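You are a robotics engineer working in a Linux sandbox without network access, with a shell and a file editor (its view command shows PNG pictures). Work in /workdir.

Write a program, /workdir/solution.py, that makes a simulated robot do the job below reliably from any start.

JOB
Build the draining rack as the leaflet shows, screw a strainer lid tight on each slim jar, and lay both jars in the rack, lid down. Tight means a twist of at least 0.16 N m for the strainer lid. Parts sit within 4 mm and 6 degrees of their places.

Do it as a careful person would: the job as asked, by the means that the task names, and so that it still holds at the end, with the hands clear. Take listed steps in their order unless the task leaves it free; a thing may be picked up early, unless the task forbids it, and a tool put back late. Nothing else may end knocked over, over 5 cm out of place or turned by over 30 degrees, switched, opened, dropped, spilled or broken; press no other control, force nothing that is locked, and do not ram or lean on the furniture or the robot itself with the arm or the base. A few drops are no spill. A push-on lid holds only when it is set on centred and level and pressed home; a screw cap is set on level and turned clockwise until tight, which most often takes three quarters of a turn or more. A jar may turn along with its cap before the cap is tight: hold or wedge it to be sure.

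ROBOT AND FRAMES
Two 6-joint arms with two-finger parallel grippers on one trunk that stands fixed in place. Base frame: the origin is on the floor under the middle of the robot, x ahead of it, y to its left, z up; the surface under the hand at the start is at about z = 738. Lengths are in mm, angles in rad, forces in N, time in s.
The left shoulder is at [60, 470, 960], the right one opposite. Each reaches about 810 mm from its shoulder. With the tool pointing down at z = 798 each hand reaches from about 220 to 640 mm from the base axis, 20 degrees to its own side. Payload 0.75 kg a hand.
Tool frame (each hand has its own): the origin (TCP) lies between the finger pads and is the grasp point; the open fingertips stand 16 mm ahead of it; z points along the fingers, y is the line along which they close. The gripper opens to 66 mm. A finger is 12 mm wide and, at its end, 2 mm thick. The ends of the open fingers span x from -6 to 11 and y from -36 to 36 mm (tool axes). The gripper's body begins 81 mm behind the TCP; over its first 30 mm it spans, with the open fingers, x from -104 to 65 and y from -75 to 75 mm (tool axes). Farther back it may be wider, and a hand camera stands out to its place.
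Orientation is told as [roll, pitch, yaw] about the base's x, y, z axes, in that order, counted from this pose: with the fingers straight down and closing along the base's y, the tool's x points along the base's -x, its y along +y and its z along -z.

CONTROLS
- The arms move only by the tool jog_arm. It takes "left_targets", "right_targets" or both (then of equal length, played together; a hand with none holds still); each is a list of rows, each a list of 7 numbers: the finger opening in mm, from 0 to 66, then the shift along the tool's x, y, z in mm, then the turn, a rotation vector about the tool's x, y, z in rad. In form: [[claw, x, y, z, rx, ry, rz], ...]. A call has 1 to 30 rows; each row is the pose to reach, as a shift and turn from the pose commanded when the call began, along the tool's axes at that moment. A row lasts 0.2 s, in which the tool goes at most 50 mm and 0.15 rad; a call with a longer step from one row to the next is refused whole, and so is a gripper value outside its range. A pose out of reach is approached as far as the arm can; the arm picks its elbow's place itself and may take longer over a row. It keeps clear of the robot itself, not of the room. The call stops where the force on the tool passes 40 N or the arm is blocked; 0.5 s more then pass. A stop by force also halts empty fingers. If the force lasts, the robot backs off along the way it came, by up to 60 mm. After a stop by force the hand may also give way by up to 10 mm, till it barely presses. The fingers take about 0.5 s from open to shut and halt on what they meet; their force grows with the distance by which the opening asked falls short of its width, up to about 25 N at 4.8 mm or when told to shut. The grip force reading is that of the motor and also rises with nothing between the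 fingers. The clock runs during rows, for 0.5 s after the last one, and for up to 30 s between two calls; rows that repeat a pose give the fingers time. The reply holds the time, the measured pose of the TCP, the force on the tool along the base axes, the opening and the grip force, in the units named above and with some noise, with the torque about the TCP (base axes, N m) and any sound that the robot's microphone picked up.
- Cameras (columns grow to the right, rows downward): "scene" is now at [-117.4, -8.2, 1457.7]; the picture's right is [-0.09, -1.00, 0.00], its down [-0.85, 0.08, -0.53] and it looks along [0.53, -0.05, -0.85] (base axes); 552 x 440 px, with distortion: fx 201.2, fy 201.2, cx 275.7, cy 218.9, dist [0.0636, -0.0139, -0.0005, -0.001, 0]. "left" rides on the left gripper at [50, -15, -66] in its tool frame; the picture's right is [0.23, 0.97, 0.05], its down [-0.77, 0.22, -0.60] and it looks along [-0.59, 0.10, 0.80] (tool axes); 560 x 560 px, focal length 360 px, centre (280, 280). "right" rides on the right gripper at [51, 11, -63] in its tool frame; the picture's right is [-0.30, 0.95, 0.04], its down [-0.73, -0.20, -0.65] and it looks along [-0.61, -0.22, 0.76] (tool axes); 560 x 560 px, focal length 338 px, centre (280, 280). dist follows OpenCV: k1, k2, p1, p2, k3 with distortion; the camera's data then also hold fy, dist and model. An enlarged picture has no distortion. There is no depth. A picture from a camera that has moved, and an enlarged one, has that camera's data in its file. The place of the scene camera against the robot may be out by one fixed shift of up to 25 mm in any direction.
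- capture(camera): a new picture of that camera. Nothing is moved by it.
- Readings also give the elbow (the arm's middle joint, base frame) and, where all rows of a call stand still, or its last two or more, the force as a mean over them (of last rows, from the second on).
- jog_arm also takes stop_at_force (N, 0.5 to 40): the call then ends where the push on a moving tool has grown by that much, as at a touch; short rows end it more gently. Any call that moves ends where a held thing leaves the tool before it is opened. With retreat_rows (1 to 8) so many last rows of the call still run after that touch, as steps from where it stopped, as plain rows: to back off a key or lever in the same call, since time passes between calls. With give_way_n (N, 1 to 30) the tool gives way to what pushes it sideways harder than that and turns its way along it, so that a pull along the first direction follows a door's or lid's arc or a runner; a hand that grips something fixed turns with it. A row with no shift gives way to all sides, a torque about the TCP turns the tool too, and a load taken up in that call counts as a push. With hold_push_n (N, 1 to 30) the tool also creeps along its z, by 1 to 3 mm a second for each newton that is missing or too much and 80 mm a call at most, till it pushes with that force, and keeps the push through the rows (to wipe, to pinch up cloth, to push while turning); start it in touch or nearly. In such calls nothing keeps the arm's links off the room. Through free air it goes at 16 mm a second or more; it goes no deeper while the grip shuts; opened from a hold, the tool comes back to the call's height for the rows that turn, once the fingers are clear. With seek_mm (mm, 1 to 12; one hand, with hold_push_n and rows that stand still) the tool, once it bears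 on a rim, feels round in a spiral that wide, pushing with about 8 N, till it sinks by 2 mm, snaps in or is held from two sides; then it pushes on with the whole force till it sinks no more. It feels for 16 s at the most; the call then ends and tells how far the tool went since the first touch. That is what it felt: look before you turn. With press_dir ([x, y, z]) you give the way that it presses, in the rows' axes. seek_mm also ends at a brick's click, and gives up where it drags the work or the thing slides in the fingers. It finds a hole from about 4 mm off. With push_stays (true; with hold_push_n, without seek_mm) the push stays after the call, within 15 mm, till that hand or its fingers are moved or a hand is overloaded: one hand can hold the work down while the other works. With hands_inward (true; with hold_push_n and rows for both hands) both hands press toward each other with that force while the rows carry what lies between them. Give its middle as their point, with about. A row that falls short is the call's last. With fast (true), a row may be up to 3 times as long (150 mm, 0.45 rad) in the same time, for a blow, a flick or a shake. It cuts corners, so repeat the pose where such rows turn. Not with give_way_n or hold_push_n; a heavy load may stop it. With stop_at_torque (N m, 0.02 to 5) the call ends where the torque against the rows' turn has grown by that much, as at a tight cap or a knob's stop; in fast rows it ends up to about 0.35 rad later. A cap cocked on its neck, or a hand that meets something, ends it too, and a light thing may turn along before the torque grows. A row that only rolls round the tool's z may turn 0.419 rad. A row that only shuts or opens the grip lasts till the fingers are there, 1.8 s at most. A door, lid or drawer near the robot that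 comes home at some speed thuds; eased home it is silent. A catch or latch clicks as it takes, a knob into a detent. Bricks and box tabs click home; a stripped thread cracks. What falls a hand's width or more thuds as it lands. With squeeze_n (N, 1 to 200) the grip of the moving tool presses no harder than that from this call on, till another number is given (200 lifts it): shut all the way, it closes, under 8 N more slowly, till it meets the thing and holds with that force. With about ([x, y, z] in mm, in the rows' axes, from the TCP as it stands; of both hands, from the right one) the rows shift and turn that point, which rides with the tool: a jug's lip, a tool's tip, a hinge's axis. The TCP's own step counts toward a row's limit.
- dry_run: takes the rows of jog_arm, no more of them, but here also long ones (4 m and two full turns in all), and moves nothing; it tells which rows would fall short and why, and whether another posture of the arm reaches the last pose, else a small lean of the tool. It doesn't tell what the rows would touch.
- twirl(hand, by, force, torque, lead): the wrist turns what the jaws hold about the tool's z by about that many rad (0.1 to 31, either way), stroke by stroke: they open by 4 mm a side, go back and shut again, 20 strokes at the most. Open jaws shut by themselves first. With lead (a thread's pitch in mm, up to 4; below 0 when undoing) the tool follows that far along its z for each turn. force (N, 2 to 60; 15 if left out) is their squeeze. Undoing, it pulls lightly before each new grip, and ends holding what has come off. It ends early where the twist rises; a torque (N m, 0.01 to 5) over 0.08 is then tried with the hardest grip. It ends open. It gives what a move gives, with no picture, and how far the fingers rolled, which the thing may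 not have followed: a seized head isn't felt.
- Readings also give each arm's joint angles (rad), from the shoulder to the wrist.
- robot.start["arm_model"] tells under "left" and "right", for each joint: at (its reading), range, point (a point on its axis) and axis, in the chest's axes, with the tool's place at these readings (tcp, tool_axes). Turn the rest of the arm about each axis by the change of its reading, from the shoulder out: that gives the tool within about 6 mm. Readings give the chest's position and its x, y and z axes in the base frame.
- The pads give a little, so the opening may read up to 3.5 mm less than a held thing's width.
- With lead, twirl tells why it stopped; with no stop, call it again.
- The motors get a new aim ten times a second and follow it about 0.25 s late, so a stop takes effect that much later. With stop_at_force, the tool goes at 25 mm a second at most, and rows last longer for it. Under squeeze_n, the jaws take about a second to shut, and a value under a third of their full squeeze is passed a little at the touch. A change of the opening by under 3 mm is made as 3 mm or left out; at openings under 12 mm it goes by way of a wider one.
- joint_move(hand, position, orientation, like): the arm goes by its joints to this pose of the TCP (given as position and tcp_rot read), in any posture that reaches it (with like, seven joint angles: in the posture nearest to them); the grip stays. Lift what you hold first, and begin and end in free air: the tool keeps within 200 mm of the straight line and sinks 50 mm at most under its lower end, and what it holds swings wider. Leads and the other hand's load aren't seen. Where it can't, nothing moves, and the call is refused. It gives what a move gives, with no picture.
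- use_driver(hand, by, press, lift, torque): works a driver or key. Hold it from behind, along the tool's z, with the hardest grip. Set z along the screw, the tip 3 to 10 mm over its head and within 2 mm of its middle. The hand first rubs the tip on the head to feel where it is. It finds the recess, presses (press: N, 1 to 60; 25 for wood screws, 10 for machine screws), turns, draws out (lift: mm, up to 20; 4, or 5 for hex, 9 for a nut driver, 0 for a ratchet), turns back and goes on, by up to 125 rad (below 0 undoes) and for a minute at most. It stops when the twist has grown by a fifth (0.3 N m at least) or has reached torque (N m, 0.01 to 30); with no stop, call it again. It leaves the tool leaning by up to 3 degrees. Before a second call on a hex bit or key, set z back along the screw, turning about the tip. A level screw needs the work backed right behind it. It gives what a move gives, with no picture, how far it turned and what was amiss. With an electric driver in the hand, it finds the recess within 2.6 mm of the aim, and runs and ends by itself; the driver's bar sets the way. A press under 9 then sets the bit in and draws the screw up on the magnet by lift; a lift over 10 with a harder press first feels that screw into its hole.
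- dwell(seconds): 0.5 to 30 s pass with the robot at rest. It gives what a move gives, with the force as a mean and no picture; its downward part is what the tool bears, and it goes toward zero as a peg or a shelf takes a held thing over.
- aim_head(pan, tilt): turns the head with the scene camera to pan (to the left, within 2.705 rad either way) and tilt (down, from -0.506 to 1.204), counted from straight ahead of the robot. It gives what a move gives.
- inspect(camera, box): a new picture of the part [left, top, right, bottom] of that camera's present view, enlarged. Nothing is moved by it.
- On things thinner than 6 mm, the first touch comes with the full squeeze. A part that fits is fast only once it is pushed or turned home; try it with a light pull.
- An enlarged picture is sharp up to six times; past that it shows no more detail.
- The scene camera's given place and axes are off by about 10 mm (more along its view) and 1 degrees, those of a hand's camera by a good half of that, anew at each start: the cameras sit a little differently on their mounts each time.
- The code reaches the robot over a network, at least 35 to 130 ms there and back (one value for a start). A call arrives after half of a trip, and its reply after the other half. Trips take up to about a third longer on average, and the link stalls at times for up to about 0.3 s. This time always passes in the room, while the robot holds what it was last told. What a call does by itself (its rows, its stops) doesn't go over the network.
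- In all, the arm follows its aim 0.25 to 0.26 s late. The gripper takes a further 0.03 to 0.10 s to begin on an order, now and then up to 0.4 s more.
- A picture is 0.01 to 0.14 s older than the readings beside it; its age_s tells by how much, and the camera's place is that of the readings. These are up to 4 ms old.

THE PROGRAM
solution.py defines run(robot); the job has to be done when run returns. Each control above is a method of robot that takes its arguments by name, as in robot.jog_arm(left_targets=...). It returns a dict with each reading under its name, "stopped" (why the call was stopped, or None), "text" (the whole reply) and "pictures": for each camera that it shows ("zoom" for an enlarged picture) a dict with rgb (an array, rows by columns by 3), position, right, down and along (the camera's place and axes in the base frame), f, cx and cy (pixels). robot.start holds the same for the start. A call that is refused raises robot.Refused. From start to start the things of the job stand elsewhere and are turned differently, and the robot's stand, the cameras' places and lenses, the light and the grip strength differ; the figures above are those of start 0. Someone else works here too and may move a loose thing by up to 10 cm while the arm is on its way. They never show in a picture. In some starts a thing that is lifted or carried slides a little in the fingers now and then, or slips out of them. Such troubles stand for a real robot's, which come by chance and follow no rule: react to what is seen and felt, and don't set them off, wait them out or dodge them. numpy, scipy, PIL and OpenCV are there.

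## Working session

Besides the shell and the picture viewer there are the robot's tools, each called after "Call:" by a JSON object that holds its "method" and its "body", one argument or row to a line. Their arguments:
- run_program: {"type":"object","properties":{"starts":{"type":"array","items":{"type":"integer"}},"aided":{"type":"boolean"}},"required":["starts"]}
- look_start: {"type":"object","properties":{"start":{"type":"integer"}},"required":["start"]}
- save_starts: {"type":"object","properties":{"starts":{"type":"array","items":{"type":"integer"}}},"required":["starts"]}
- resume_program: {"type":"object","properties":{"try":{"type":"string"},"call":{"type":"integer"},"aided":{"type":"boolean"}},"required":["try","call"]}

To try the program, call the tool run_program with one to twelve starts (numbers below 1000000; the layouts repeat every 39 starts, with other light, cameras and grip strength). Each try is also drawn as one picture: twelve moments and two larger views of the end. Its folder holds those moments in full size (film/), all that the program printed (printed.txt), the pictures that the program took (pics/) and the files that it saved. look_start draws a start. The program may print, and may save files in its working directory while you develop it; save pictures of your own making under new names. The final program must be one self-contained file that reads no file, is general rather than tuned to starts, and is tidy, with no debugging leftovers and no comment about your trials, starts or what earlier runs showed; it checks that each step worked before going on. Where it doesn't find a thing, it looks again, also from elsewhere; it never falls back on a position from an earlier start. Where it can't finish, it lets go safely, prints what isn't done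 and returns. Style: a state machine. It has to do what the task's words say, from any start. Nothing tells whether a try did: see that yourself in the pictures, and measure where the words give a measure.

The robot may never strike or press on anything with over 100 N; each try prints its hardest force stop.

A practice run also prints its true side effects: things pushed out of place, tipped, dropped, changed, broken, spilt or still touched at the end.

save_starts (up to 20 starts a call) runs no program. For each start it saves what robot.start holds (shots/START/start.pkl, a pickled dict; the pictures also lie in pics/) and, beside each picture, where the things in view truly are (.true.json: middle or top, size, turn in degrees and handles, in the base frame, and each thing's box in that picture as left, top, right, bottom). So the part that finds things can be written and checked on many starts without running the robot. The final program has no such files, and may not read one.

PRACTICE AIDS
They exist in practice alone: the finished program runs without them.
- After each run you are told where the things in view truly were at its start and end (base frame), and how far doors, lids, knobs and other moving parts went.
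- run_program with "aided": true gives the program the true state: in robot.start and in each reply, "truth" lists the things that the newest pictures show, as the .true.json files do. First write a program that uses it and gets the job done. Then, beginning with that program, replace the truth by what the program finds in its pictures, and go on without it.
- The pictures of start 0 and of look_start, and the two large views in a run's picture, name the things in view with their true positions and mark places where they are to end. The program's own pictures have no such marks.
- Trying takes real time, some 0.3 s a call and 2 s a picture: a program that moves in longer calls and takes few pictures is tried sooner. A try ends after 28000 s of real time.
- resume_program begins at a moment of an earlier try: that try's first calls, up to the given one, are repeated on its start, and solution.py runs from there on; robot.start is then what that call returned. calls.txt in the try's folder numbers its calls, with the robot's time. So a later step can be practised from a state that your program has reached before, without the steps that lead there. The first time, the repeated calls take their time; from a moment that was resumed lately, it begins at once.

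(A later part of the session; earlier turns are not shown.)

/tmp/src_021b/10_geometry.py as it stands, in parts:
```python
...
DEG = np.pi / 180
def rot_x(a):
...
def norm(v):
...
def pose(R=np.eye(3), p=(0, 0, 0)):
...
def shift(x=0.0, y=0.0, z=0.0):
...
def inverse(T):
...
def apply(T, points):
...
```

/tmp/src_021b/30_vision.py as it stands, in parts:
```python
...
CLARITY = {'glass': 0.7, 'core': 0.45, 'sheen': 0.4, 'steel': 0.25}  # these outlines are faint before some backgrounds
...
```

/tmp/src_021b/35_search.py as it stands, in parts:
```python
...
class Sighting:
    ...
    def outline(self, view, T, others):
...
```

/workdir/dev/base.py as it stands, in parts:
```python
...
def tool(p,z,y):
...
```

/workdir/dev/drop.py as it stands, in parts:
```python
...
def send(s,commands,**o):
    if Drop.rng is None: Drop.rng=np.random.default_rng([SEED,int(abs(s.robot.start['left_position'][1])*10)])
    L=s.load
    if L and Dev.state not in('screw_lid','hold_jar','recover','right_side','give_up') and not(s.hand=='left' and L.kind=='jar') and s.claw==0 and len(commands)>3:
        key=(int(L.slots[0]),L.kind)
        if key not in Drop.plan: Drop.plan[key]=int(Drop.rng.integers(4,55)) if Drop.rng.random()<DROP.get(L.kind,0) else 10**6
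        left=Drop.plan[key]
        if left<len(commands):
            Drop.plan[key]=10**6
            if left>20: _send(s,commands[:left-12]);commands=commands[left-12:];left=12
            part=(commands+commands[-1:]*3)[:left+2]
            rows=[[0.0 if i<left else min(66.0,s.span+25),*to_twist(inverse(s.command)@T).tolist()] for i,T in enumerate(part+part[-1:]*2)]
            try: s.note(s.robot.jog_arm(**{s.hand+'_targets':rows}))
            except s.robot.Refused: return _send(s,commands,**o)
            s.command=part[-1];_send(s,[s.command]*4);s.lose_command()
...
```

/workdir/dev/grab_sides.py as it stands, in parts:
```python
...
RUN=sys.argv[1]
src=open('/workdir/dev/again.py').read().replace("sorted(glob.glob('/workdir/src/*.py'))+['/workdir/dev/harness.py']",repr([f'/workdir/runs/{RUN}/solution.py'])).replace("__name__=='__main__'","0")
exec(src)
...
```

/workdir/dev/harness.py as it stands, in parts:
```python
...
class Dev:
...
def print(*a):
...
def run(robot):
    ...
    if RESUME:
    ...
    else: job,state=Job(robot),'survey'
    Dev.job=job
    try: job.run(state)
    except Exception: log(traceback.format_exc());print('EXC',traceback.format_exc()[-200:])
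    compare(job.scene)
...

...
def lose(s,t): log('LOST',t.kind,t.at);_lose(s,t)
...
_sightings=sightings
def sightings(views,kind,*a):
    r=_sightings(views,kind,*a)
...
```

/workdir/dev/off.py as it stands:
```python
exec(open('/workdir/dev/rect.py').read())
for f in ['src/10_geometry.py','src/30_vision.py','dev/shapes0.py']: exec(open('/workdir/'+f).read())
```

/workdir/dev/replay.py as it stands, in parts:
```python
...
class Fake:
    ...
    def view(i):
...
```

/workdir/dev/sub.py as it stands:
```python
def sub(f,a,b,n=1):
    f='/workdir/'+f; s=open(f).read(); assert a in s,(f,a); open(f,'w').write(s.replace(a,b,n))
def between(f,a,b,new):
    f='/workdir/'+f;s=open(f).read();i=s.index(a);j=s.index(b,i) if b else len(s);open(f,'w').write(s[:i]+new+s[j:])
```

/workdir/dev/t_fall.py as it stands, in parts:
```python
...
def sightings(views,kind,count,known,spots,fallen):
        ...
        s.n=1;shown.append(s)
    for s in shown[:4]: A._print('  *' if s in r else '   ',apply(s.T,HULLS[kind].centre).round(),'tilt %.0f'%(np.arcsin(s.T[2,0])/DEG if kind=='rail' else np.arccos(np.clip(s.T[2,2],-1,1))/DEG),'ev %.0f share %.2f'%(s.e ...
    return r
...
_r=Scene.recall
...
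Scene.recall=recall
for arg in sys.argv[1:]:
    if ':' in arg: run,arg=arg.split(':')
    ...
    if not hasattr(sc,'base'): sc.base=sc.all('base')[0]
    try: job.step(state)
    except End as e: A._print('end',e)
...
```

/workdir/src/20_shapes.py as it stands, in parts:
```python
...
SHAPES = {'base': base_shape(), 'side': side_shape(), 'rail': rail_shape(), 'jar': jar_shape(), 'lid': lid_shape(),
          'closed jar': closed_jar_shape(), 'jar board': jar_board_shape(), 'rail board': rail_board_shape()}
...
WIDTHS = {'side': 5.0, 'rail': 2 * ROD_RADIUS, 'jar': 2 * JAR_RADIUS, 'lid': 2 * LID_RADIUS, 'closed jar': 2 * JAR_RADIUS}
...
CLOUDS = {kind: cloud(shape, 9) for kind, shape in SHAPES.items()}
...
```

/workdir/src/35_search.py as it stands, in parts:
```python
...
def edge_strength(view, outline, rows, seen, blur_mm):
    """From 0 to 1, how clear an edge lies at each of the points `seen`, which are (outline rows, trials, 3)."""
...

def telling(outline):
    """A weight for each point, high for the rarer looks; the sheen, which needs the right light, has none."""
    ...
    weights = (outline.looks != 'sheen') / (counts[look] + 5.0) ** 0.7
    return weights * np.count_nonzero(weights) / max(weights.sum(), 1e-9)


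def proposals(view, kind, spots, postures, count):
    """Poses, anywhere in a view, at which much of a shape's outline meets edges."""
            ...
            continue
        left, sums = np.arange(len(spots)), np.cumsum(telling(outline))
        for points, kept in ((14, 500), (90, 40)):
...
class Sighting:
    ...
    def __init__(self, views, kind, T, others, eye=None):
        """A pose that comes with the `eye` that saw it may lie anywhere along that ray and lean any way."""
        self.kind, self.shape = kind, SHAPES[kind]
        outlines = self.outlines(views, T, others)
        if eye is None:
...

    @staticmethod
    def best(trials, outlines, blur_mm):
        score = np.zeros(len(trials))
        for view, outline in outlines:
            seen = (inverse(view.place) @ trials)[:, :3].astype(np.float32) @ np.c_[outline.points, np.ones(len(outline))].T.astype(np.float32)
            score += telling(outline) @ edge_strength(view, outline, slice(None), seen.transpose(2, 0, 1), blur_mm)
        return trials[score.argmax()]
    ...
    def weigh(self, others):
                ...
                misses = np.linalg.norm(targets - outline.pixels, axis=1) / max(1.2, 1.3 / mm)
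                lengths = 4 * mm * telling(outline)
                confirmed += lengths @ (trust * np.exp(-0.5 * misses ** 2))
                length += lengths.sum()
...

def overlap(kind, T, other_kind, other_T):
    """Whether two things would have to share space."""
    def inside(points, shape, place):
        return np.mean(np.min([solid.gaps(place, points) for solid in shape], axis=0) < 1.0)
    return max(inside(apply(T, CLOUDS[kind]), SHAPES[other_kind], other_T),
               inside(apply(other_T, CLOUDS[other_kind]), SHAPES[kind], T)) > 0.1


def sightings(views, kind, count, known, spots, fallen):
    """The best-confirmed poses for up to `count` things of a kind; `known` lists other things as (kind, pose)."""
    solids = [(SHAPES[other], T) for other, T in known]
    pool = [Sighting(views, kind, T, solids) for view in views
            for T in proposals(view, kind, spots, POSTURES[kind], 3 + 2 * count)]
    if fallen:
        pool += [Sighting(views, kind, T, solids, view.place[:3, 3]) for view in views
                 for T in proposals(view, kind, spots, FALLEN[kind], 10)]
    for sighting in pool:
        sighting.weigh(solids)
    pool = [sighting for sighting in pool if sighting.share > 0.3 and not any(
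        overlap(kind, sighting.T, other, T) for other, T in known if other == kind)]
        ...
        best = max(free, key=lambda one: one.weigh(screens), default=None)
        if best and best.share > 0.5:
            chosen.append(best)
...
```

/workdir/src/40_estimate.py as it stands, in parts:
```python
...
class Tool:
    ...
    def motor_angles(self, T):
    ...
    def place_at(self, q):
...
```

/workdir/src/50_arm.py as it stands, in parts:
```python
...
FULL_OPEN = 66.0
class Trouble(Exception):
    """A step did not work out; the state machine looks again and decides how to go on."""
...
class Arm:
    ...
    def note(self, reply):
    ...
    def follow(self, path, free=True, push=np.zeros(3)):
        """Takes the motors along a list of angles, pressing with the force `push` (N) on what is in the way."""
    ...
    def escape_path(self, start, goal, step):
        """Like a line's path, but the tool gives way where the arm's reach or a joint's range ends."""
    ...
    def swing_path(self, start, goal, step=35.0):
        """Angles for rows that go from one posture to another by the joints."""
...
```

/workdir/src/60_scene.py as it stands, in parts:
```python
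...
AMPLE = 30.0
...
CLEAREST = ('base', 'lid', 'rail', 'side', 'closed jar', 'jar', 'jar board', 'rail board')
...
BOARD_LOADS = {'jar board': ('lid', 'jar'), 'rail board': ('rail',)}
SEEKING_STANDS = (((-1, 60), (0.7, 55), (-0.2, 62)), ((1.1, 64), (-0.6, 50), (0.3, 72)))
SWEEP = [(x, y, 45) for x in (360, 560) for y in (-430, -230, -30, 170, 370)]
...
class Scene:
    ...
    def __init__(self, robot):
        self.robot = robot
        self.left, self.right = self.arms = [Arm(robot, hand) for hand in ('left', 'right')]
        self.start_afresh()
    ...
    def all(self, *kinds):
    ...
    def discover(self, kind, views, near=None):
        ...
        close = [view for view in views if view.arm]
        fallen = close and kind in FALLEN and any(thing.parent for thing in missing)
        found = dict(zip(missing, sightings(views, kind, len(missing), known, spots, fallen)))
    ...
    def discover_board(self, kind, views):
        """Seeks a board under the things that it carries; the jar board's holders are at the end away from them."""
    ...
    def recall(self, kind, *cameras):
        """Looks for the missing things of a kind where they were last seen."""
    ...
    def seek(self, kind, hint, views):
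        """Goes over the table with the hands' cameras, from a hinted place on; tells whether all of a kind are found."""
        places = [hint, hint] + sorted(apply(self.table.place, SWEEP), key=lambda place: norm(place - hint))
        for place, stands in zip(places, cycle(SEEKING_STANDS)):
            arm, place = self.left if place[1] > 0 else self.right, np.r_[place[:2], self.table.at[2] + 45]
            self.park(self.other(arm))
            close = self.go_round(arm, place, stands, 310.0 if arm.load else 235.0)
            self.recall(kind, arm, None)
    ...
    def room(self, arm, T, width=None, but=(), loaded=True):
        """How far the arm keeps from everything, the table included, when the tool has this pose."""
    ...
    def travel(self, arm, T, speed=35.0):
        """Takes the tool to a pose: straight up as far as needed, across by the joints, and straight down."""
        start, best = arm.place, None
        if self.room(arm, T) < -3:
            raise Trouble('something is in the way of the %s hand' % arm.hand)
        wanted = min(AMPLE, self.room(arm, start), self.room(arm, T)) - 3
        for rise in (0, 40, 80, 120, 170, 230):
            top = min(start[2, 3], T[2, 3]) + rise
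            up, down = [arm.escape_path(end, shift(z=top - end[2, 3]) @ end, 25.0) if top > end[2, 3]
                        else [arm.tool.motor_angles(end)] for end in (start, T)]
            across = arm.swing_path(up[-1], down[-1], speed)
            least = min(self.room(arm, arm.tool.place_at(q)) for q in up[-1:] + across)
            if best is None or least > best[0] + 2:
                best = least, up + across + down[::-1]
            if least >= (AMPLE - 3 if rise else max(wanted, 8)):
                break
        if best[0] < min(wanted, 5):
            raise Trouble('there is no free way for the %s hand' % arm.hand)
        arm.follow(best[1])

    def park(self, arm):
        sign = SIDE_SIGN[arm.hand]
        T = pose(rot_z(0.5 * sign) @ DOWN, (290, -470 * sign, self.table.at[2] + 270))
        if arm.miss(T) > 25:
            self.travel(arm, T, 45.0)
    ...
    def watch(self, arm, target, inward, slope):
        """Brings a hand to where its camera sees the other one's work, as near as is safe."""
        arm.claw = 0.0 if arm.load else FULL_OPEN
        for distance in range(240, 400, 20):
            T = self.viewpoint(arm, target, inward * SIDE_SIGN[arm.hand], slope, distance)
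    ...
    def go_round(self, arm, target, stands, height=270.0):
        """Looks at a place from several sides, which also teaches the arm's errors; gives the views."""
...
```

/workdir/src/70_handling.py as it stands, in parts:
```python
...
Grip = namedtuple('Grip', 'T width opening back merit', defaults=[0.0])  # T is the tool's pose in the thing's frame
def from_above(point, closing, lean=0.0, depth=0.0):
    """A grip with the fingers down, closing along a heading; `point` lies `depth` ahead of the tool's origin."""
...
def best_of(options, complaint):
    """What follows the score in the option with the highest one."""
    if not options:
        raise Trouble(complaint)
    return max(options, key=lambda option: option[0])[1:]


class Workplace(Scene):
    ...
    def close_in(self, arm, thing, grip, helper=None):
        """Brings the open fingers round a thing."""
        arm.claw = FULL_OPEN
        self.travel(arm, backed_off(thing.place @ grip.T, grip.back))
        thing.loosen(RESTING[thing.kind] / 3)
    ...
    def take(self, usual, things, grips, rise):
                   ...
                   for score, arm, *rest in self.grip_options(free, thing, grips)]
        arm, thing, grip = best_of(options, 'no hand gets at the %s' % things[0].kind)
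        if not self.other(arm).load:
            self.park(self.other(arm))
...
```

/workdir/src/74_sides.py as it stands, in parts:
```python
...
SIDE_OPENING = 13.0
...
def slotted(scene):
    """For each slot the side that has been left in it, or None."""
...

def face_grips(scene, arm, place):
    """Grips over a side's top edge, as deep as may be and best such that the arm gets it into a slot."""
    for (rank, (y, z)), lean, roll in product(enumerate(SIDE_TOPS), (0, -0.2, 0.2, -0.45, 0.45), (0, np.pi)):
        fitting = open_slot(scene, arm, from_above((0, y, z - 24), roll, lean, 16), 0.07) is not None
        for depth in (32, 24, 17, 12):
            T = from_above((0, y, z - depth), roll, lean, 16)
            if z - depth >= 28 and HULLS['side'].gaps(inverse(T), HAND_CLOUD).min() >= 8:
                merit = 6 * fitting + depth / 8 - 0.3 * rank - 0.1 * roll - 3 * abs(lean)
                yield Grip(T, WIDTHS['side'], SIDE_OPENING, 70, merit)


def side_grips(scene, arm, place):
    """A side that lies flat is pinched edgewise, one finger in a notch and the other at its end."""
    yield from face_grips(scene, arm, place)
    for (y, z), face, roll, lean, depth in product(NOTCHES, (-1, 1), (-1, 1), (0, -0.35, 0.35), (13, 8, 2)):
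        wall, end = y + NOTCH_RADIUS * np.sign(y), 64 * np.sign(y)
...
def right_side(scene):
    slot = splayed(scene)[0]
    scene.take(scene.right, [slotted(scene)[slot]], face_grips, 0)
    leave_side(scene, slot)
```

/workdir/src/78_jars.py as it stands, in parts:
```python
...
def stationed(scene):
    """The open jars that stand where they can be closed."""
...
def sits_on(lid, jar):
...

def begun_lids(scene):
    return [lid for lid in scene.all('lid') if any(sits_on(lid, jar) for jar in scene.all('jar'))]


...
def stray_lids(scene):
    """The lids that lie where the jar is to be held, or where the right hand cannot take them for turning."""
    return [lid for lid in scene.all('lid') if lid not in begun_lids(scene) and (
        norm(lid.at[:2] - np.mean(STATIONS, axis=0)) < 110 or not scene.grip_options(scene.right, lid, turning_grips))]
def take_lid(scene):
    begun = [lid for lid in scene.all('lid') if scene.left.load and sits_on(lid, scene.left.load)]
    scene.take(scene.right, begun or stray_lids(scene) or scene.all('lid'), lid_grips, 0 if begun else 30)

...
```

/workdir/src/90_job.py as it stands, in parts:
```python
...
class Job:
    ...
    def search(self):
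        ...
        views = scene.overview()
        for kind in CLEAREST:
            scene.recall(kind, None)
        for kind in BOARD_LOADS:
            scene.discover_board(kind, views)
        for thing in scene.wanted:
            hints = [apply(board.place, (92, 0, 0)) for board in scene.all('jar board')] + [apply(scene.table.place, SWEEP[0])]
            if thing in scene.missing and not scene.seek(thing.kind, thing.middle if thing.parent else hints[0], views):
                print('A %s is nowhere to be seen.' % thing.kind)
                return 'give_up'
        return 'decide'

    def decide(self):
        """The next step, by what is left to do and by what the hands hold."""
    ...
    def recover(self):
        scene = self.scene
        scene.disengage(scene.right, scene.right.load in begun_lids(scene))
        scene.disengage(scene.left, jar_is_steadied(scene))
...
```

View /tmp/m.png

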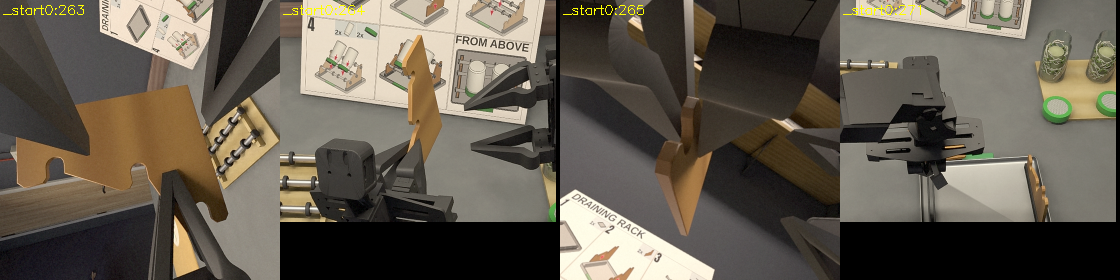

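```bash
cd /workdir && cat > /tmp/e.py <<'EOF'
from sub import sub, between
f='src/35_search.py'
between(f,'def overlap(','def sightings','''def overlap(kind, T, other_kind, other_T):
    """Whether two things would have to share space."""
    def inside(points, shape, place):
        return np.mean(np.min([solid.gaps(place, points) for solid in shape], axis=0) < 1.0)
    return max(inside(apply(T, CLOUDS[kind]), SHAPES[other_kind], other_T),
               inside(apply(other_T, CLOUDS[other_kind]), SHAPES[kind], T)) > 0.1


def buried(kind, T, others):
    """Whether much of a thing would lie under the table's top or inside other things."""
    points = apply(shift(z=2) @ T, np.vstack([(solid.corners + solid.centre) / 2 for solid in SHAPES[kind]]))
    gaps = [solid.gaps(place, points) for shape, place in others for solid in shape]
    return np.mean(np.min([points[:, 2], *gaps], axis=0) < 0) > 0.4


''')
sub(f,"if sighting.share > 0.3 and not any(","if sighting.share > 0.3 and not buried(kind, sighting.T, solids) and not any(")
sub(f,"        self.kind, self.shape = kind, SHAPES[kind]\n","        self.shape, self.clarity = SHAPES[kind], {} if eye is None else CLARITY\n")
sub(f,"                lengths = 4 * mm * telling(outline)\n","                lengths = 4 * mm * telling(outline, self.clarity)\n")
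sub(f,'''    @staticmethod
    def best(trials, outlines, blur_mm):''','''    def best(self, trials, outlines, blur_mm):''')
sub(f,'''            seen = (inverse(view.place) @ trials)[:, :3].astype(np.float32) @ np.c_[outline.points, np.ones(len(outline))].T.astype(np.float32)
            score += telling(outline) @ edge_strength(view, outline, slice(None), seen.transpose(2, 0, 1), blur_mm)''','''            seen = np.float32(inverse(view.place) @ trials)[:, :3] @ np.float32(np.c_[outline.points, np.ones(len(outline))].T)
            strengths = edge_strength(view, outline, slice(None), seen.transpose(2, 0, 1), blur_mm)
            score += telling(outline, self.clarity) @ strengths''')
between(f,'def telling','    return weights *','''def telling(outline, clarity):
    """A weight for each point, high for the rarer and clearer looks; the sheen, which needs the right light, has none."""
    looks, look, counts = np.unique(outline.looks, return_inverse=True, return_counts=True)
    weights = ((looks != 'sheen') * [clarity.get(each, 1.0) for each in looks] / (counts + 5.0) ** 0.7)[look]
''')
sub(f,"def proposals(view, kind, spots, postures, count):","def proposals(view, kind, spots, postures, clarity, count):")
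sub(f,"np.cumsum(telling(outline))","np.cumsum(telling(outline, clarity))")
sub(f,"POSTURES[kind], 3 + 2 * count)","POSTURES[kind], {}, 3 + 2 * count)")
sub(f,"FALLEN[kind], 10)","FALLEN[kind], CLARITY, 10)")
f='src/60_scene.py'
sub(f,"        arm.claw = 0.0 if arm.load else FULL_OPEN\n        for distance in range(240","        for distance in range(240")
sub(f,"        start, best = arm.place, None\n","        start, best, arm.claw = arm.place, None, 0.0 if arm.load else FULL_OPEN\n")
sub('src/70_handling.py',"        arm.claw = FULL_OPEN\n        self.travel(arm, backed_off","        self.travel(arm, backed_off")
between(f,"        wanted = min(AMPLE, self.room","    def park",'''        wanted = min(AMPLE, self.room(arm, start), self.room(arm, T)) - 3
        for rise in (0, 25, 50, 80, 110, 140, 180, 230):
            top = min(start[2, 3], T[2, 3]) + rise
            up, down = [arm.escape_path(end, shift(z=top - end[2, 3]) @ end, 25.0) if top > end[2, 3]
                        else [arm.tool.motor_angles(end)] for end in (start, T)]
            across = arm.swing_path(up[-1], down[-1], speed)
            poses = np.array([arm.tool.place_at(q) for q in up[-1:] + across])
            rooms = np.array([self.room(arm, each) for each in poses])
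            from_ends = np.linalg.norm(poses[:, None, :3, 3] - poses[[0, -1], :3, 3], axis=2).min(axis=1)
            needed = np.minimum(15 + from_ends / 10, AMPLE - 3) if rise else max(wanted, 8)
            if best is None or rooms.min() > best[0] + 2 or (rooms >= needed).all():
                best = rooms.min(), up + across + down[::-1]
            if (rooms >= needed).all():
                break
        if best[0] < min(wanted, 5):
            raise Trouble('there is no free way for the %s hand' % arm.hand)
        arm.follow(best[1])

''')
sub(f,"        for place, stands in zip(places, cycle(SEEKING_STANDS)):\n","        for place in places:\n            self.stands.reverse()\n")
sub(f,"self.go_round(arm, place, stands, 310.0","self.go_round(arm, place, self.stands[-1], 310.0")
sub(f,"        self.robot = robot\n        self.left","        self.robot, self.stands = robot, list(SEEKING_STANDS)\n        self.left")
sub('src/10_geometry.py',"cycle, ","")
f='src/70_handling.py'
sub(f,'''        arm, thing, grip = best_of(options, 'no hand gets at the %s' % things[0].kind)
''','''        if not options:
            self.lose(things[0])
        arm, thing, grip = best_of(options, 'no hand gets at the %s as it seems to lie' % things[0].kind)
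''')
f='src/90_job.py'
between(f,"        for kind in CLEAREST:\n            scene.recall","        return 'decide'\n\n    def decide",'''        for kind in BOARD_LOADS:
            scene.discover_board(kind, views)
        hints = [apply(board.place, (92, 0, 0)) for board in scene.all('jar board')] + [apply(scene.table.place, SWEEP[0])]
        for thing in scene.wanted:
            scene.recall(thing.kind, None)
            if thing in scene.missing and not scene.seek(thing.kind, thing.middle if thing.parent else hints[0], views):
                print('A %s is nowhere to be seen.' % thing.kind)
                return 'give_up'
''')
f='src/78_jars.py'
sub(f,'''def begun_lids(scene):
    return [lid for lid in scene.all('lid') if any(sits_on(lid, jar) for jar in scene.all('jar'))]
''','''def lids_on(scene, jars):
    return [lid for lid, jar in product(scene.all('lid'), jars) if jar and sits_on(lid, jar)]
''')
sub(f,"    return [lid for lid in scene.all('lid') if lid not in begun_lids(scene) and (","    begun = lids_on(scene, stationed(scene))\n    return [lid for lid in scene.all('lid') if lid not in begun and (")
sub(f,"    begun = [lid for lid in scene.all('lid') if scene.left.load and sits_on(lid, scene.left.load)]\n","    begun = lids_on(scene, [scene.left.load])\n")
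sub('src/90_job.py',"in begun_lids(scene))","in lids_on(scene, scene.all('jar')))")
f='src/74_sides.py'
sub(f,"merit = 6 * fitting +","merit = 8 * fitting +")
sub(f,'''def side_grips(scene, arm, place):
    """A side that lies flat is pinched edgewise, one finger in a notch and the other at its end."""
    yield from face_grips(scene, arm, place)
''','''def face_grips(scene, arm, place):
    """Also grips over a side's ends and foot, which leave the top free for the other hand."""
    yield from top_grips(scene, arm, place)
    for (y, z, angle), roll in product(((34, 22, -90), (-34, 18, 90), (-25, 28, 180), (40, 25, -135)), (0, np.pi)):
        T = pose(rot_x(angle * DEG), (0, y, z)) @ from_above((0, 0, 0), roll, 0, 16)
        yield Grip(T, WIDTHS['side'], SIDE_OPENING, 70, 4.5)


def side_grips(scene, arm, place):
    """A side that lies flat is pinched edgewise, one finger in a notch and the other at its end."""
    yield from face_grips(scene, arm, place)
''')
sub(f,'''def face_grips(scene, arm, place):
    """Grips over a side's top edge''','''def top_grips(scene, arm, place):
    """Grips over a side's top edge''')
sub(f,"[slotted(scene)[slot]], face_grips, 0)","[slotted(scene)[slot]], top_grips, 0)")
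sub('dev/harness.py',"    Dev.job=job\n    try: job.run","    Dev.job=job\n    if not hasattr(job.scene,'stands'): job.scene.stands=list(SEEKING_STANDS)\n    try: job.run")
sub('dev/t_fall.py',"    try: job.step","    if not hasattr(sc,'stands'): sc.stands=list(SEEKING_STANDS)\n    sc.travel=lambda arm,*a: tape_move(sc,arm)\n    try: job.step")
sub('dev/t_fall.py',"for arg in sys.argv",'''def tape_move(sc,arm):
    rec=sc.robot._r.rec
    while rec and rec[0][0]=='jog_arm' and arm.hand+'_targets' in rec[0][1]: arm.note(sc.robot.jog_arm())
for arg in sys.argv''')
EOF
./py /tmp/e.py && ./build.sh dev/harness.py dev/drop.py && for s in 3 7 6; do ./lg.sh 022_start$s 300 800 'STATE search' | tr '\n' ' '; echo; done; ./py dev/t_fall.py 022_start1:205 022_start6:788 2>&1 | cut -c1-200
```

```text
[338] STATE search [567] STATE search [660] STATE search [686] STATE search 
[323] STATE search 
[413] STATE search [459] STATE search [479] STATE search [656] STATE search [788] STATE search 
Traceback (most recent call last):
  File "/workdir/dev/t_fall.py", line 34, in <module>
    try: job.step(state)
         ~~~~~~~~^^^^^^^
  File "/workdir/dev/harness.py", line 95, in step
    with open(f'job{Dev.n}.pkl','wb') as f: _P(f).dump((job,state))
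                                            ~~~~~~~~~~^^^^^^^^^^^^^
_pickle.PicklingError: Can't pickle <function <lambda> at 0x7faa85630e00>: attribute lookup <lambda> on __main__ failed
```

```bash
cd /workdir && ./py - <<'EOF'
from sub import sub
sub('dev/t_fall.py',"    sc.travel=lambda arm,*a: tape_move(sc,arm)\n","")
sub('dev/t_fall.py',"def tape_move(sc,arm):","def tape_move(sc,arm,*a):")
sub('dev/t_fall.py',"for arg in sys.argv","Scene.travel=tape_move\nfor arg in sys.argv")
sub('dev/t_fall.py',"shown[:4]","shown[:3]")
EOF
(./py dev/t_fall.py 022_start1:205 022_start7:323 2>&1 | cut -c1-160 > /tmp/o1) & ./py dev/t_fall.py 022_start6:788 413 022_start3:338 567 2>&1 | cut -c1-160; wait; cat /tmp/o1
```

```text
rail 1 fallen True 26s 60
    [361. -17.  18.] tilt -4 ev 589 share 0.76 n 21 True
    [270. -47.  63.] tilt 2 ev 341 share 0.72 n 4 True
    [363. -18.  10.] tilt -4 ev 155 share 0.59 n 2 True
rail 1 fallen True 29s 60
    [362. -16.  18.] tilt -3 ev 614 share 0.79 n 22 True
    [271. -47.  62.] tilt 1 ev 277 share 0.69 n 4 True
    [348. -98.  13.] tilt 2 ev 81 share 0.50 n 4 True
rail 1 fallen True 29s 60
    [361. -16.  18.] tilt -3 ev 635 share 0.75 n 21 True
    [269. -47.  65.] tilt 2 ev 412 share 0.77 n 6 True
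    [362. -17.  10.] tilt -4 ev 64 share 0.50 n 1 True
rail 1 fallen True 27s 60
    [358. -57.   9.] tilt -6 ev 17 share 0.47 n 1 True
    [ 248. -146.   16.] tilt 0 ev -2 share 0.44 n 2 False
    [ 259. -148.   17.] tilt 0 ev -15 share 0.42 n 1 False
rail 1 fallen True 27s 60
    [338.  -4.  60.] tilt -42 ev -5 share 0.39 n 1 True
    [369.  19.  16.] tilt 4 ev -64 share 0.35 n 2 True
    [282.  58.  16.] tilt 0 ev -68 share 0.38 n 1 False
rail 1 fallen True 25s 60
    [ 615. -202.   43.] tilt -44 ev -6 share 0.41 n 1 True
    [761.  15.  49.] tilt -36 ev -86 share 0.26 n 1 True
    [714.  82.  37.] tilt -42 ev -94 share 0.24 n 1 True
rail 1 fallen True 25s 60
    [ 646. -191.   15.] tilt -49 ev 16 share 0.50 n 1 True
    [ 585. -239.   85.] tilt -40 ev -22 share 0.40 n 1 True
    [ 653. -216.   18.] tilt -43 ev -31 share 0.35 n 1 True
rail 1 fallen True 26s 60
    [656.  88.  80.] tilt -35 ev -127 share 0.18 n 1 True
    [649.  79.  84.] tilt -32 ev -143 share 0.19 n 1 True
    [679. 182.  81.] tilt -38 ev -169 share 0.14 n 1 True
rail 1 fallen True 26s 60
    [ 494. -339.   42.] tilt -38 ev -127 share 0.21 n 1 True
    [ 508. -346.   36.] tilt -36 ev -141 share 0.18 n 1 True
    [ 520. -391.   36.] tilt -39 ev -159 share 0.16 n 1 True
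rail 1 fallen True 26s 60
  * [299. 400.   9.] tilt 1 ev 324 share 0.61 n 12 True
    [513. 339.  48.] tilt -38 ev -116 share 0.18 n 1 True
    [515. 336.  29.] tilt -37 ev -124 share 0.14 n 1 True
[('rail', [272.0, -46.0, 808.0], 92), ('rail', [300.0, 400.0, 753.0], 90), ('rail', [361.0, -16.0, 762.0], 93), ('side', [296.0, 43.0, 806.0], 7)] 741.0
rail 1 fallen True 27s 60
  * [347. -13.  19.] tilt -5 ev 430 share 0.74 n 9 True
    [334. -56.  47.] tilt 0 ev 409 share 0.72 n 12 True
    [283. -54.  59.] tilt -2 ev 321 share 0.67 n 5 True
[('rail', [346.0, -13.0, 763.0], 94)] 741.0
rail 1 fallen True 30s 60
  * [351. 154.  10.] tilt -0 ev 566 share 0.77 n 11 True
    [534. 232.  26.] tilt -1 ev 429 share 0.82 n 2 True
    [348. 153.  16.] tilt 0 ev 290 share 0.62 n 1 False
[('rail', [356.0, 154.0, 752.0], 90)] 742.0
end 573 inspect
[('jar', [400.0, -173.0, 770.0], 90)] 742.0
side 1 fallen True 36s 60
    [ 461. -444.    4.] tilt 91 ev 227 share 0.71 n 1 True
    [ 460. -446.   -5.] tilt 105 ev 216 share 0.82 n 1 True
  * [ 488. -415.   59.] tilt 11 ev 201 share 0.74 n 6 True
[('side', [496.0, -412.0, 800.0], 10)] 740.0
rail 1 fallen True 28s 60
    [568. 167.  26.] tilt -1 ev 42 share 0.48 n 9 True
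    [566. 211.  26.] tilt 0 ev -13 share 0.43 n 4 False
    [567. 200.  26.] tilt 0 ev -60 share 0.39 n 1 False
rail 1 fallen True 28s 60
    [616. 221.  32.] tilt -47 ev -21 share 0.35 n 1 True
    [569. 166.  22.] tilt -1 ev -53 share 0.40 n 7 True
    [570. 201.  22.] tilt 0 ev -122 share 0.34 n 2 False
rail 1 fallen True 27s 60
    [528. 230.  66.] tilt -8 ev -2 share 0.44 n 1 True
    [524. 210.  68.] tilt -46 ev -40 share 0.30 n 1 True
    [544. 245.  50.] tilt -50 ev -60 share 0.29 n 1 True
rail 1 fallen True 28s 60
    [565. 244.  25.] tilt 0 ev 639 share 0.80 n 21 True
    [620. 246.  25.] tilt 0 ev 500 share 0.78 n 10 True
    [623. 246.  18.] tilt -8 ev 198 share 0.65 n 1 True
rail 1 fallen True 28s 60
    [252.  40.  24.] tilt 0 ev -29 share 0.37 n 1 False
    [ 282. -147.    2.] tilt -28 ev -47 share 0.27 n 1 True
    [ 282. -145.    9.] tilt -24 ev -53 share 0.27 n 1 True
end 369 inspect
[('rail', [216.0, 305.0, 5.0], 90)] 734.0
```

```bash
cd /workdir && ./py - <<'EOF'
from sub import sub
sub('src/35_search.py',"if best and best.share > 0.5:","if best and best.share > 0.5 and best.evidence > 100 * fallen:")
sub('src/60_scene.py',"fallen = close and kind","fallen = bool(close) and kind")
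sub('dev/drop.py',"SEED=0","SEED=1")
sub('dev/drop.py',"integers(4,55)","integers(4,48)")
sub('dev/drop.py',"14,30","12,22")
EOF
./build.sh dev/harness.py dev/drop.py; rm -rf runs/022*/pics runs/021*/pics runs/020*/pics runs/019*
```

```text
(no output)
```

Call:
{"method": "run_program", "body": {
  "starts": [0,1,6,7,8,9,10,11],
  "aided": true
}}

```text
start 0: the program ran to its end; ended at 1709 s after 1107 calls; force stops 0; side effects: none; picture: runs/023_start0/film.png
truly, at the start (base frame, mm): rack base middle [529.0, -7.0, 748.0], turned -89.0 degrees; rack rail middle [496.0, 246.0, 765.0], turned -2.0 degrees; rack rail middle [551.0, 244.0, 765.0], turned -2.0 degrees; rack rail middle [606.0, 242.0, 765.0], turned -2.0 degrees; rack side middle [546.0, -400.0, 797.0], turned 92.0 degrees; slim jar middle [590.0, -212.0, 800.0], turned -135.0 degrees; rack side middle [560.0, -434.0, 797.0], turned 92.0 degrees; slim jar middle [588.0, -316.0, 800.0], turned -58.0 degrees; strainer lid middle [486.0, -209.0, 754.0], turned -109.0 degrees; strainer lid middle [500.0, -322.0, 754.0], turned -127.0 degrees; jar board middle [555.0, -320.0, 749.0], turned -88.0 degrees; rail board middle [551.0, 244.0, 752.0], turned -92.0 degrees
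truly, at the end (base frame, mm): rack base middle [287.0, -46.0, 748.0], turned 93.0 degrees; rack rail middle [322.0, -44.0, 784.0], turned 3.0 degrees; rack rail middle [269.0, -47.0, 801.0], turned 3.0 degrees; rack rail middle [233.0, -49.0, 836.0], turned -177.0 degrees; rack side middle [275.0, 43.0, 795.0], turned 93.0 degrees; slim jar middle [276.0, -8.0, 838.0], turned 70.0 degrees; rack side middle [285.0, -136.0, 795.0], turned 93.0 degrees; slim jar middle [281.0, -86.0, 838.0], turned 81.0 degrees; strainer lid middle [316.0, -84.0, 802.0], turned 70.0 degrees; strainer lid middle [311.0, -6.0, 802.0], turned -55.0 degrees; jar board middle [556.0, -320.0, 749.0], turned -88.0 degrees; rail board middle [552.0, 244.0, 752.0], turned -92.0 degrees
slot_side: dropped on purpose
slot_side: dropped on purpose
lay_rail: dropped on purpose
lay_rail: dropped on purpose
lay_rail: dropped on purpose
stand_jar: dropped on purpose
set_lid: dropped on purpose
stand_jar: dropped on purpose
set_lid: dropped on purpose
lay_jar: dropped on purpose
lay_jar: dropped on purpose
lay_jar: stopped in row 10 (right hand): the held thing left the tool; the commanded pose is now the measured one
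The rack is built, and both jars lie in it with their lids tight.

start 1: the program ran to its end; ended at 2825 s after 2011 calls; force stops 0; side effects: none; picture: runs/023_start1/film.png
truly, at the start (base frame, mm): rack base middle [510.0, -45.0, 751.0], turned 173.0 degrees; rack rail middle [461.0, 211.0, 768.0], turned -9.0 degrees; rack rail middle [516.0, 203.0, 768.0], turned -23.0 degrees; rack rail middle [570.0, 195.0, 768.0], turned -9.0 degrees; rack side middle [492.0, -432.0, 800.0], turned 85.0 degrees; slim jar middle [536.0, -263.0, 803.0], turned -91.0 degrees; rack side middle [489.0, -477.0, 800.0], turned 85.0 degrees; slim jar middle [543.0, -384.0, 803.0], turned 131.0 degrees; strainer lid middle [450.0, -276.0, 757.0], turned 179.0 degrees; strainer lid middle [437.0, -377.0, 757.0], turned -95.0 degrees; jar board middle [498.0, -363.0, 752.0], turned -95.0 degrees; rail board middle [515.0, 203.0, 755.0], turned -99.0 degrees
truly, at the end (base frame, mm): rack base middle [303.0, -53.0, 751.0], turned 89.0 degrees; rack rail middle [285.0, -51.0, 804.0], turned 179.0 degrees; rack rail middle [338.0, -54.0, 787.0], turned -1.0 degrees; rack rail middle [250.0, -52.0, 840.0], turned -1.0 degrees; rack side middle [299.0, 38.0, 798.0], turned 89.0 degrees; slim jar middle [626.0, -54.0, 769.0], turned 39.0 degrees; rack side middle [295.0, -143.0, 798.0], turned 89.0 degrees; slim jar middle [461.0, -61.0, 795.0], turned 158.0 degrees; strainer lid middle [310.0, -439.0, 749.0], turned 156.0 degrees; strainer lid middle [659.0, -92.0, 770.0], turned 43.0 degrees; jar board middle [498.0, -363.0, 752.0], turned -95.0 degrees; rail board middle [519.0, 202.0, 755.0], turned -98.0 degrees
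slot_side: dropped on purpose
slot_side: dropped on purpose
lay_rail: dropped on purpose
lay_rail: dropped on purpose
lay_rail: dropped on purpose
take_lid: dropped on purpose
set_lid: dropped on purpose
put_jar_aside: dropped on purpose
stand_jar: dropped on purpose
set_lid: the lid does not go onto the neck
set_lid: the lid does not go onto the neck
set_lid: the lid does not go onto the neck
set_lid: the lid does not go onto the neck
Not done: lids, jars

start 6: the program ran to its end; ended at 1493 s after 878 calls; force stops 0; side effects: none; picture: runs/023_start6/film.png
truly, at the start (base frame, mm): rack base middle [548.0, -11.0, 752.0], turned 9.0 degrees; rack rail middle [472.0, 274.0, 764.0], turned 157.0 degrees; rack rail middle [550.0, 273.0, 769.0], turned 0.0 degrees; rack rail middle [612.0, 286.0, 764.0], turned 178.0 degrees; rack side middle [586.0, -342.0, 801.0], turned 101.0 degrees; slim jar middle [612.0, -182.0, 804.0], turned -18.0 degrees; rack side middle [606.0, -365.0, 801.0], turned 111.0 degrees; slim jar middle [592.0, -259.0, 804.0], turned -173.0 degrees; strainer lid middle [507.0, -179.0, 758.0], turned 16.0 degrees; strainer lid middle [515.0, -276.0, 758.0], turned 102.0 degrees; jar board middle [572.0, -274.0, 753.0], turned -79.0 degrees; rail board middle [550.0, 273.0, 756.0], turned -90.0 degrees
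truly, at the end (base frame, mm): rack base middle [307.0, -56.0, 752.0], turned 86.0 degrees; rack rail middle [374.0, -8.0, 762.0], turned -27.0 degrees; rack rail middle [341.0, -56.0, 788.0], turned -3.0 degrees; rack rail middle [616.0, 285.0, 765.0], turned 37.0 degrees; rack side middle [306.0, 33.0, 799.0], turned 86.0 degrees; slim jar middle [612.0, -182.0, 804.0], turned -18.0 degrees; rack side middle [295.0, -146.0, 799.0], turned 86.0 degrees; slim jar middle [592.0, -259.0, 804.0], turned -173.0 degrees; strainer lid middle [507.0, -179.0, 758.0], turned 16.0 degrees; strainer lid middle [515.0, -276.0, 758.0], turned 102.0 degrees; rail board middle [559.0, 272.0, 756.0], turned -91.0 degrees; jar board middle [572.0, -274.0, 753.0], turned -79.0 degrees
slot_side: dropped on purpose
slot_side: dropped on purpose
pass_on: the left arm cannot bend that way
pass_on: the fingers did not close on the side
recover: stopped in row 9 (right hand): the held thing left the tool; the commanded pose is now the measured one
slot_side: the side does not find its slot
lay_rail: dropped on purpose
lay_rail: dropped on purpose
take_rail: the fingers did not close on the rail
take_rail: the fingers did not close on the rail
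take_rail: the fingers did not close on the rail
take_rail: the fingers did not close on the rail
take_rail: the fingers did not close on the rail
take_rail: the fingers did not close on the rail
take_rail: the fingers did not close on the rail
Not done: rails, lids, jars

start 7: the program ran to its end; ended at 767 s after 345 calls; force stops 0; side effects: none; picture: runs/023_start7/film.png
truly, at the start (base frame, mm): rack base middle [424.0, -46.0, 744.0], turned 180.0 degrees; rack rail middle [510.0, 239.0, 761.0], turned 2.0 degrees; rack rail middle [565.0, 240.0, 761.0], turned 2.0 degrees; rack rail middle [620.0, 242.0, 761.0], turned 2.0 degrees; rack side middle [551.0, -389.0, 794.0], turned 90.0 degrees; slim jar middle [604.0, -214.0, 796.0], turned -103.0 degrees; rack side middle [551.0, -434.0, 794.0], turned 90.0 degrees; slim jar middle [589.0, -305.0, 796.0], turned -4.0 degrees; strainer lid middle [505.0, -247.0, 750.0], turned -131.0 degrees; strainer lid middle [513.0, -332.0, 750.0], turned 21.0 degrees; jar board middle [551.0, -319.0, 745.0], turned -90.0 degrees
truly, at the end (base frame, mm): rack base middle [290.0, -55.0, 744.0], turned 90.0 degrees; rack rail middle [510.0, 239.0, 761.0], turned 2.0 degrees; rack rail middle [565.0, 240.0, 761.0], turned 2.0 degrees; rack rail middle [620.0, 242.0, 761.0], turned 2.0 degrees; rack side middle [554.0, -337.0, 760.0], turned 152.0 degrees; slim jar middle [604.0, -214.0, 796.0], turned -103.0 degrees; rack side middle [284.0, 35.0, 792.0], turned 90.0 degrees; slim jar middle [589.0, -305.0, 796.0], turned -4.0 degrees; strainer lid middle [508.0, -250.0, 750.0], turned -136.0 degrees; strainer lid middle [513.0, -332.0, 750.0], turned 21.0 degrees; jar board middle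 [551.0, -319.0, 745.0], turned -90.0 degrees; rail board middle [564.0, 240.0, 748.0], turned -88.0 degrees
slot_side: dropped on purpose
slot_side: dropped on purpose
A lid is nowhere to be seen.
Not done: sides, rails, lids, jars

start 8: the program ran to its end; ended at 1380 s after 771 calls; force stops 1, the hardest at 60 N; side effects: dr lid0 is still touched; picture: runs/023_start8/film.png
truly, at the start (base frame, mm): rack base middle [517.0, -23.0, 742.0], turned -99.0 degrees; rack rail middle [517.0, 237.0, 759.0], turned -1.0 degrees; rack rail middle [572.0, 236.0, 759.0], turned -1.0 degrees; rack rail middle [627.0, 236.0, 759.0], turned -1.0 degrees; rack side middle [577.0, -389.0, 792.0], turned 94.0 degrees; slim jar middle [606.0, -200.0, 794.0], turned -138.0 degrees; rack side middle [571.0, -421.0, 792.0], turned 91.0 degrees; slim jar middle [629.0, -307.0, 794.0], turned 150.0 degrees; strainer lid middle [506.0, -221.0, 748.0], turned 78.0 degrees; strainer lid middle [518.0, -331.0, 748.0], turned 152.0 degrees; jar board middle [570.0, -306.0, 743.0], turned -89.0 degrees
truly, at the end (base frame, mm): rack base middle [292.0, -50.0, 742.0], turned 90.0 degrees; rack rail middle [327.0, -49.0, 779.0], turned 0.0 degrees; rack rail middle [274.0, -51.0, 795.0], turned 0.0 degrees; rack rail middle [239.0, -52.0, 831.0], turned 0.0 degrees; rack side middle [285.0, -140.0, 790.0], turned 90.0 degrees; slim jar middle [280.0, -476.0, 951.0], turned 179.0 degrees; rack side middle [286.0, 40.0, 790.0], turned 90.0 degrees; slim jar middle [629.0, -307.0, 794.0], turned 150.0 degrees; strainer lid middle [280.0, -475.0, 1006.0], turned 164.0 degrees; strainer lid middle [518.0, -331.0, 748.0], turned 152.0 degrees; jar board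 middle [570.0, -306.0, 743.0], turned -89.0 degrees; rail board middle [571.0, 236.0, 746.0], turned -91.0 degrees
slot_side: dropped on purpose
slot_side: dropped on purpose
lay_rail: dropped on purpose
lay_rail: dropped on purpose
lay_rail: dropped on purpose
set_lid: dropped on purpose
hold_jar: the jar is not where it was
search: stopped in row 25 (right hand): the arm was blocked (upper arm on something outside); the commanded pose is now the measured one
A jar is nowhere to be seen.
put_down: stopped in row 10 (right hand): the force on the tool passed its limit at 60 N (the readings are from after the stop); the commanded pose is now the measured one
Not done: lids, jars

start 9: the program ran to its end; ended at 1541 s after 1108 calls; force stops 0; side effects: none; picture: runs/023_start9/film.png
truly, at the start (base frame, mm): rack base middle [545.0, -9.0, 746.0], turned -9.0 degrees; rack rail middle [470.0, 290.0, 763.0], turned -18.0 degrees; rack rail middle [522.0, 273.0, 763.0], turned -18.0 degrees; rack rail middle [574.0, 256.0, 763.0], turned -18.0 degrees; rack side middle [493.0, -368.0, 795.0], turned 81.0 degrees; slim jar middle [554.0, -223.0, 798.0], turned 28.0 degrees; rack side middle [510.0, -399.0, 795.0], turned 72.0 degrees; slim jar middle [530.0, -309.0, 798.0], turned 133.0 degrees; strainer lid middle [463.0, -189.0, 752.0], turned 101.0 degrees; strainer lid middle [453.0, -269.0, 752.0], turned 24.0 degrees; jar board middle [504.0, -299.0, 747.0], turned -99.0 degrees
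truly, at the end (base frame, mm): rack base middle [298.0, -49.0, 746.0], turned 89.0 degrees; rack rail middle [333.0, -49.0, 782.0], turned 0.0 degrees; rack rail middle [280.0, -47.0, 799.0], turned 180.0 degrees; rack rail middle [245.0, -48.0, 834.0], turned 0.0 degrees; rack side middle [292.0, 41.0, 793.0], turned 89.0 degrees; slim jar middle [554.0, -223.0, 798.0], turned 28.0 degrees; rack side middle [291.0, -138.0, 793.0], turned 89.0 degrees; slim jar middle [451.0, -62.0, 790.0], turned 134.0 degrees; strainer lid middle [301.0, 122.0, 744.0], turned 129.0 degrees; strainer lid middle [453.0, -269.0, 752.0], turned 24.0 degrees; jar board middle [504.0, -298.0, 747.0], turned -99.0 degrees; rail board middle [522.0, 273.0, 750.0], turned -108.0 degrees
slot_side: dropped on purpose
slot_side: the side does not find its slot
slot_side: dropped on purpose
take_side: the side is not where it was
lay_rail: dropped on purpose
take_rail: dropped on purpose
take_rail: the rail is not where it was
take_rail: the rail is not where it was
take_rail: the rail is not where it was
take_rail: the rail is not where it was
take_rail: the rail is not where it was
take_rail: the rail is not where it was
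lay_rail: dropped on purpose
stand_jar: dropped on purpose
set_lid: dropped on purpose
Not done: lids, jars

start 10: the program ran to its end; ended at 1082 s after 749 calls; force stops 0; side effects: none; picture: runs/023_start10/film.png
truly, at the start (base frame, mm): rack base middle [538.0, 40.0, 754.0], turned -85.0 degrees; rack rail middle [462.0, 296.0, 771.0], turned -177.0 degrees; rack rail middle [517.0, 299.0, 771.0], turned -165.0 degrees; rack rail middle [572.0, 302.0, 771.0], turned 3.0 degrees; rack side middle [547.0, -343.0, 804.0], turned 89.0 degrees; slim jar middle [592.0, -192.0, 806.0], turned 176.0 degrees; rack side middle [525.0, -377.0, 804.0], turned 91.0 degrees; slim jar middle [580.0, -297.0, 806.0], turned 27.0 degrees; strainer lid middle [506.0, -196.0, 760.0], turned 23.0 degrees; strainer lid middle [500.0, -292.0, 760.0], turned -175.0 degrees; jar board middle [548.0, -273.0, 755.0], turned -91.0 degrees; rail board middle [517.0, 299.0, 758.0], turned -87.0 degrees
truly, at the end (base frame, mm): rack base middle [291.0, -52.0, 754.0], turned 88.0 degrees; rack rail middle [326.0, -53.0, 791.0], turned -1.0 degrees; rack rail middle [238.0, -50.0, 843.0], turned 178.0 degrees; rack rail middle [273.0, -52.0, 808.0], turned -2.0 degrees; rack side middle [287.0, 39.0, 802.0], turned 88.0 degrees; slim jar middle [592.0, -193.0, 806.0], turned 176.0 degrees; rack side middle [282.0, -141.0, 802.0], turned 88.0 degrees; slim jar middle [453.0, -70.0, 798.0], turned 27.0 degrees; strainer lid middle [491.0, -104.0, 773.0], turned -158.0 degrees; strainer lid middle [500.0, -293.0, 760.0], turned -175.0 degrees; rail board middle [517.0, 299.0, 758.0], turned -87.0 degrees; jar board middle [548.0, -274.0, 755.0],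 turned -91.0 degrees
slot_side: dropped on purpose
slot_side: dropped on purpose
lay_rail: dropped on purpose
lay_rail: dropped on purpose
lay_rail: dropped on purpose
take_jar: dropped on purpose
set_lid: dropped on purpose
take_lid: no hand gets at the lid as it seems to lie
take_lid: no hand gets at the lid as it seems to lie
take_lid: no hand gets at the lid as it seems to lie
take_lid: no hand gets at the lid as it seems to lie
take_lid: no hand gets at the lid as it seems to lie
take_lid: no hand gets at the lid as it seems to lie
take_lid: no hand gets at the lid as it seems to lie
take_lid: no hand gets at the lid as it seems to lie
take_lid: no hand gets at the lid as it seems to lie
take_lid: no hand gets at the lid as it seems to lie
take_lid: no hand gets at the lid as it seems to lie
Not done: lids, jars

start 11: the program ran to its end; ended at 1689 s after 1115 calls; force stops 0; side effects: none; picture: runs/023_start11/film.png
truly, at the start (base frame, mm): rack base middle [450.0, 41.0, 755.0], turned -176.0 degrees; rack rail middle [478.0, 320.0, 772.0], turned 2.0 degrees; rack rail middle [533.0, 322.0, 772.0], turned 2.0 degrees; rack rail middle [587.0, 324.0, 772.0], turned 2.0 degrees; rack side middle [591.0, -292.0, 805.0], turned 111.0 degrees; slim jar middle [573.0, -92.0, 807.0], turned 177.0 degrees; rack side middle [599.0, -323.0, 805.0], turned 108.0 degrees; slim jar middle [601.0, -210.0, 807.0], turned 25.0 degrees; strainer lid middle [508.0, -129.0, 761.0], turned -107.0 degrees; strainer lid middle [530.0, -221.0, 761.0], turned -89.0 degrees; jar board middle [563.0, -214.0, 756.0], turned -72.0 degrees; rail board middle [532.0, 322.0, 759.0], turned -88.0 degrees
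truly, at the end (base frame, mm): rack base middle [297.0, -55.0, 755.0], turned 90.0 degrees; rack rail middle [333.0, -54.0, 791.0], turned 0.0 degrees; rack rail middle [279.0, -54.0, 808.0], turned 0.0 degrees; rack rail middle [244.0, -56.0, 844.0], turned 0.0 degrees; rack side middle [292.0, 35.0, 803.0], turned 90.0 degrees; slim jar middle [289.0, -17.0, 845.0], turned -58.0 degrees; rack side middle [291.0, -145.0, 803.0], turned 90.0 degrees; slim jar middle [289.0, -93.0, 845.0], turned -31.0 degrees; strainer lid middle [324.0, -94.0, 810.0], turned 9.0 degrees; strainer lid middle [325.0, -17.0, 810.0], turned 117.0 degrees; rail board middle [533.0, 322.0, 759.0], turned -88.0 degrees
draw_base: the base is not where it was
draw_base: the fingers did not close on the base
take_side: dropped on purpose
take_side: dropped on purpose
recover: stopped in row 4 (right hand): the held thing left the tool; the commanded pose is now the measured one
lay_rail: dropped on purpose
lay_rail: dropped on purpose
lay_rail: dropped on purpose
put_down: dropped on purpose
stand_jar: dropped on purpose
set_lid: dropped on purpose
put_jar_aside: dropped on purpose
stand_jar: dropped on purpose
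lay_jar: dropped on purpose
The rack is built, and both jars lie in it with their lids tight.
```

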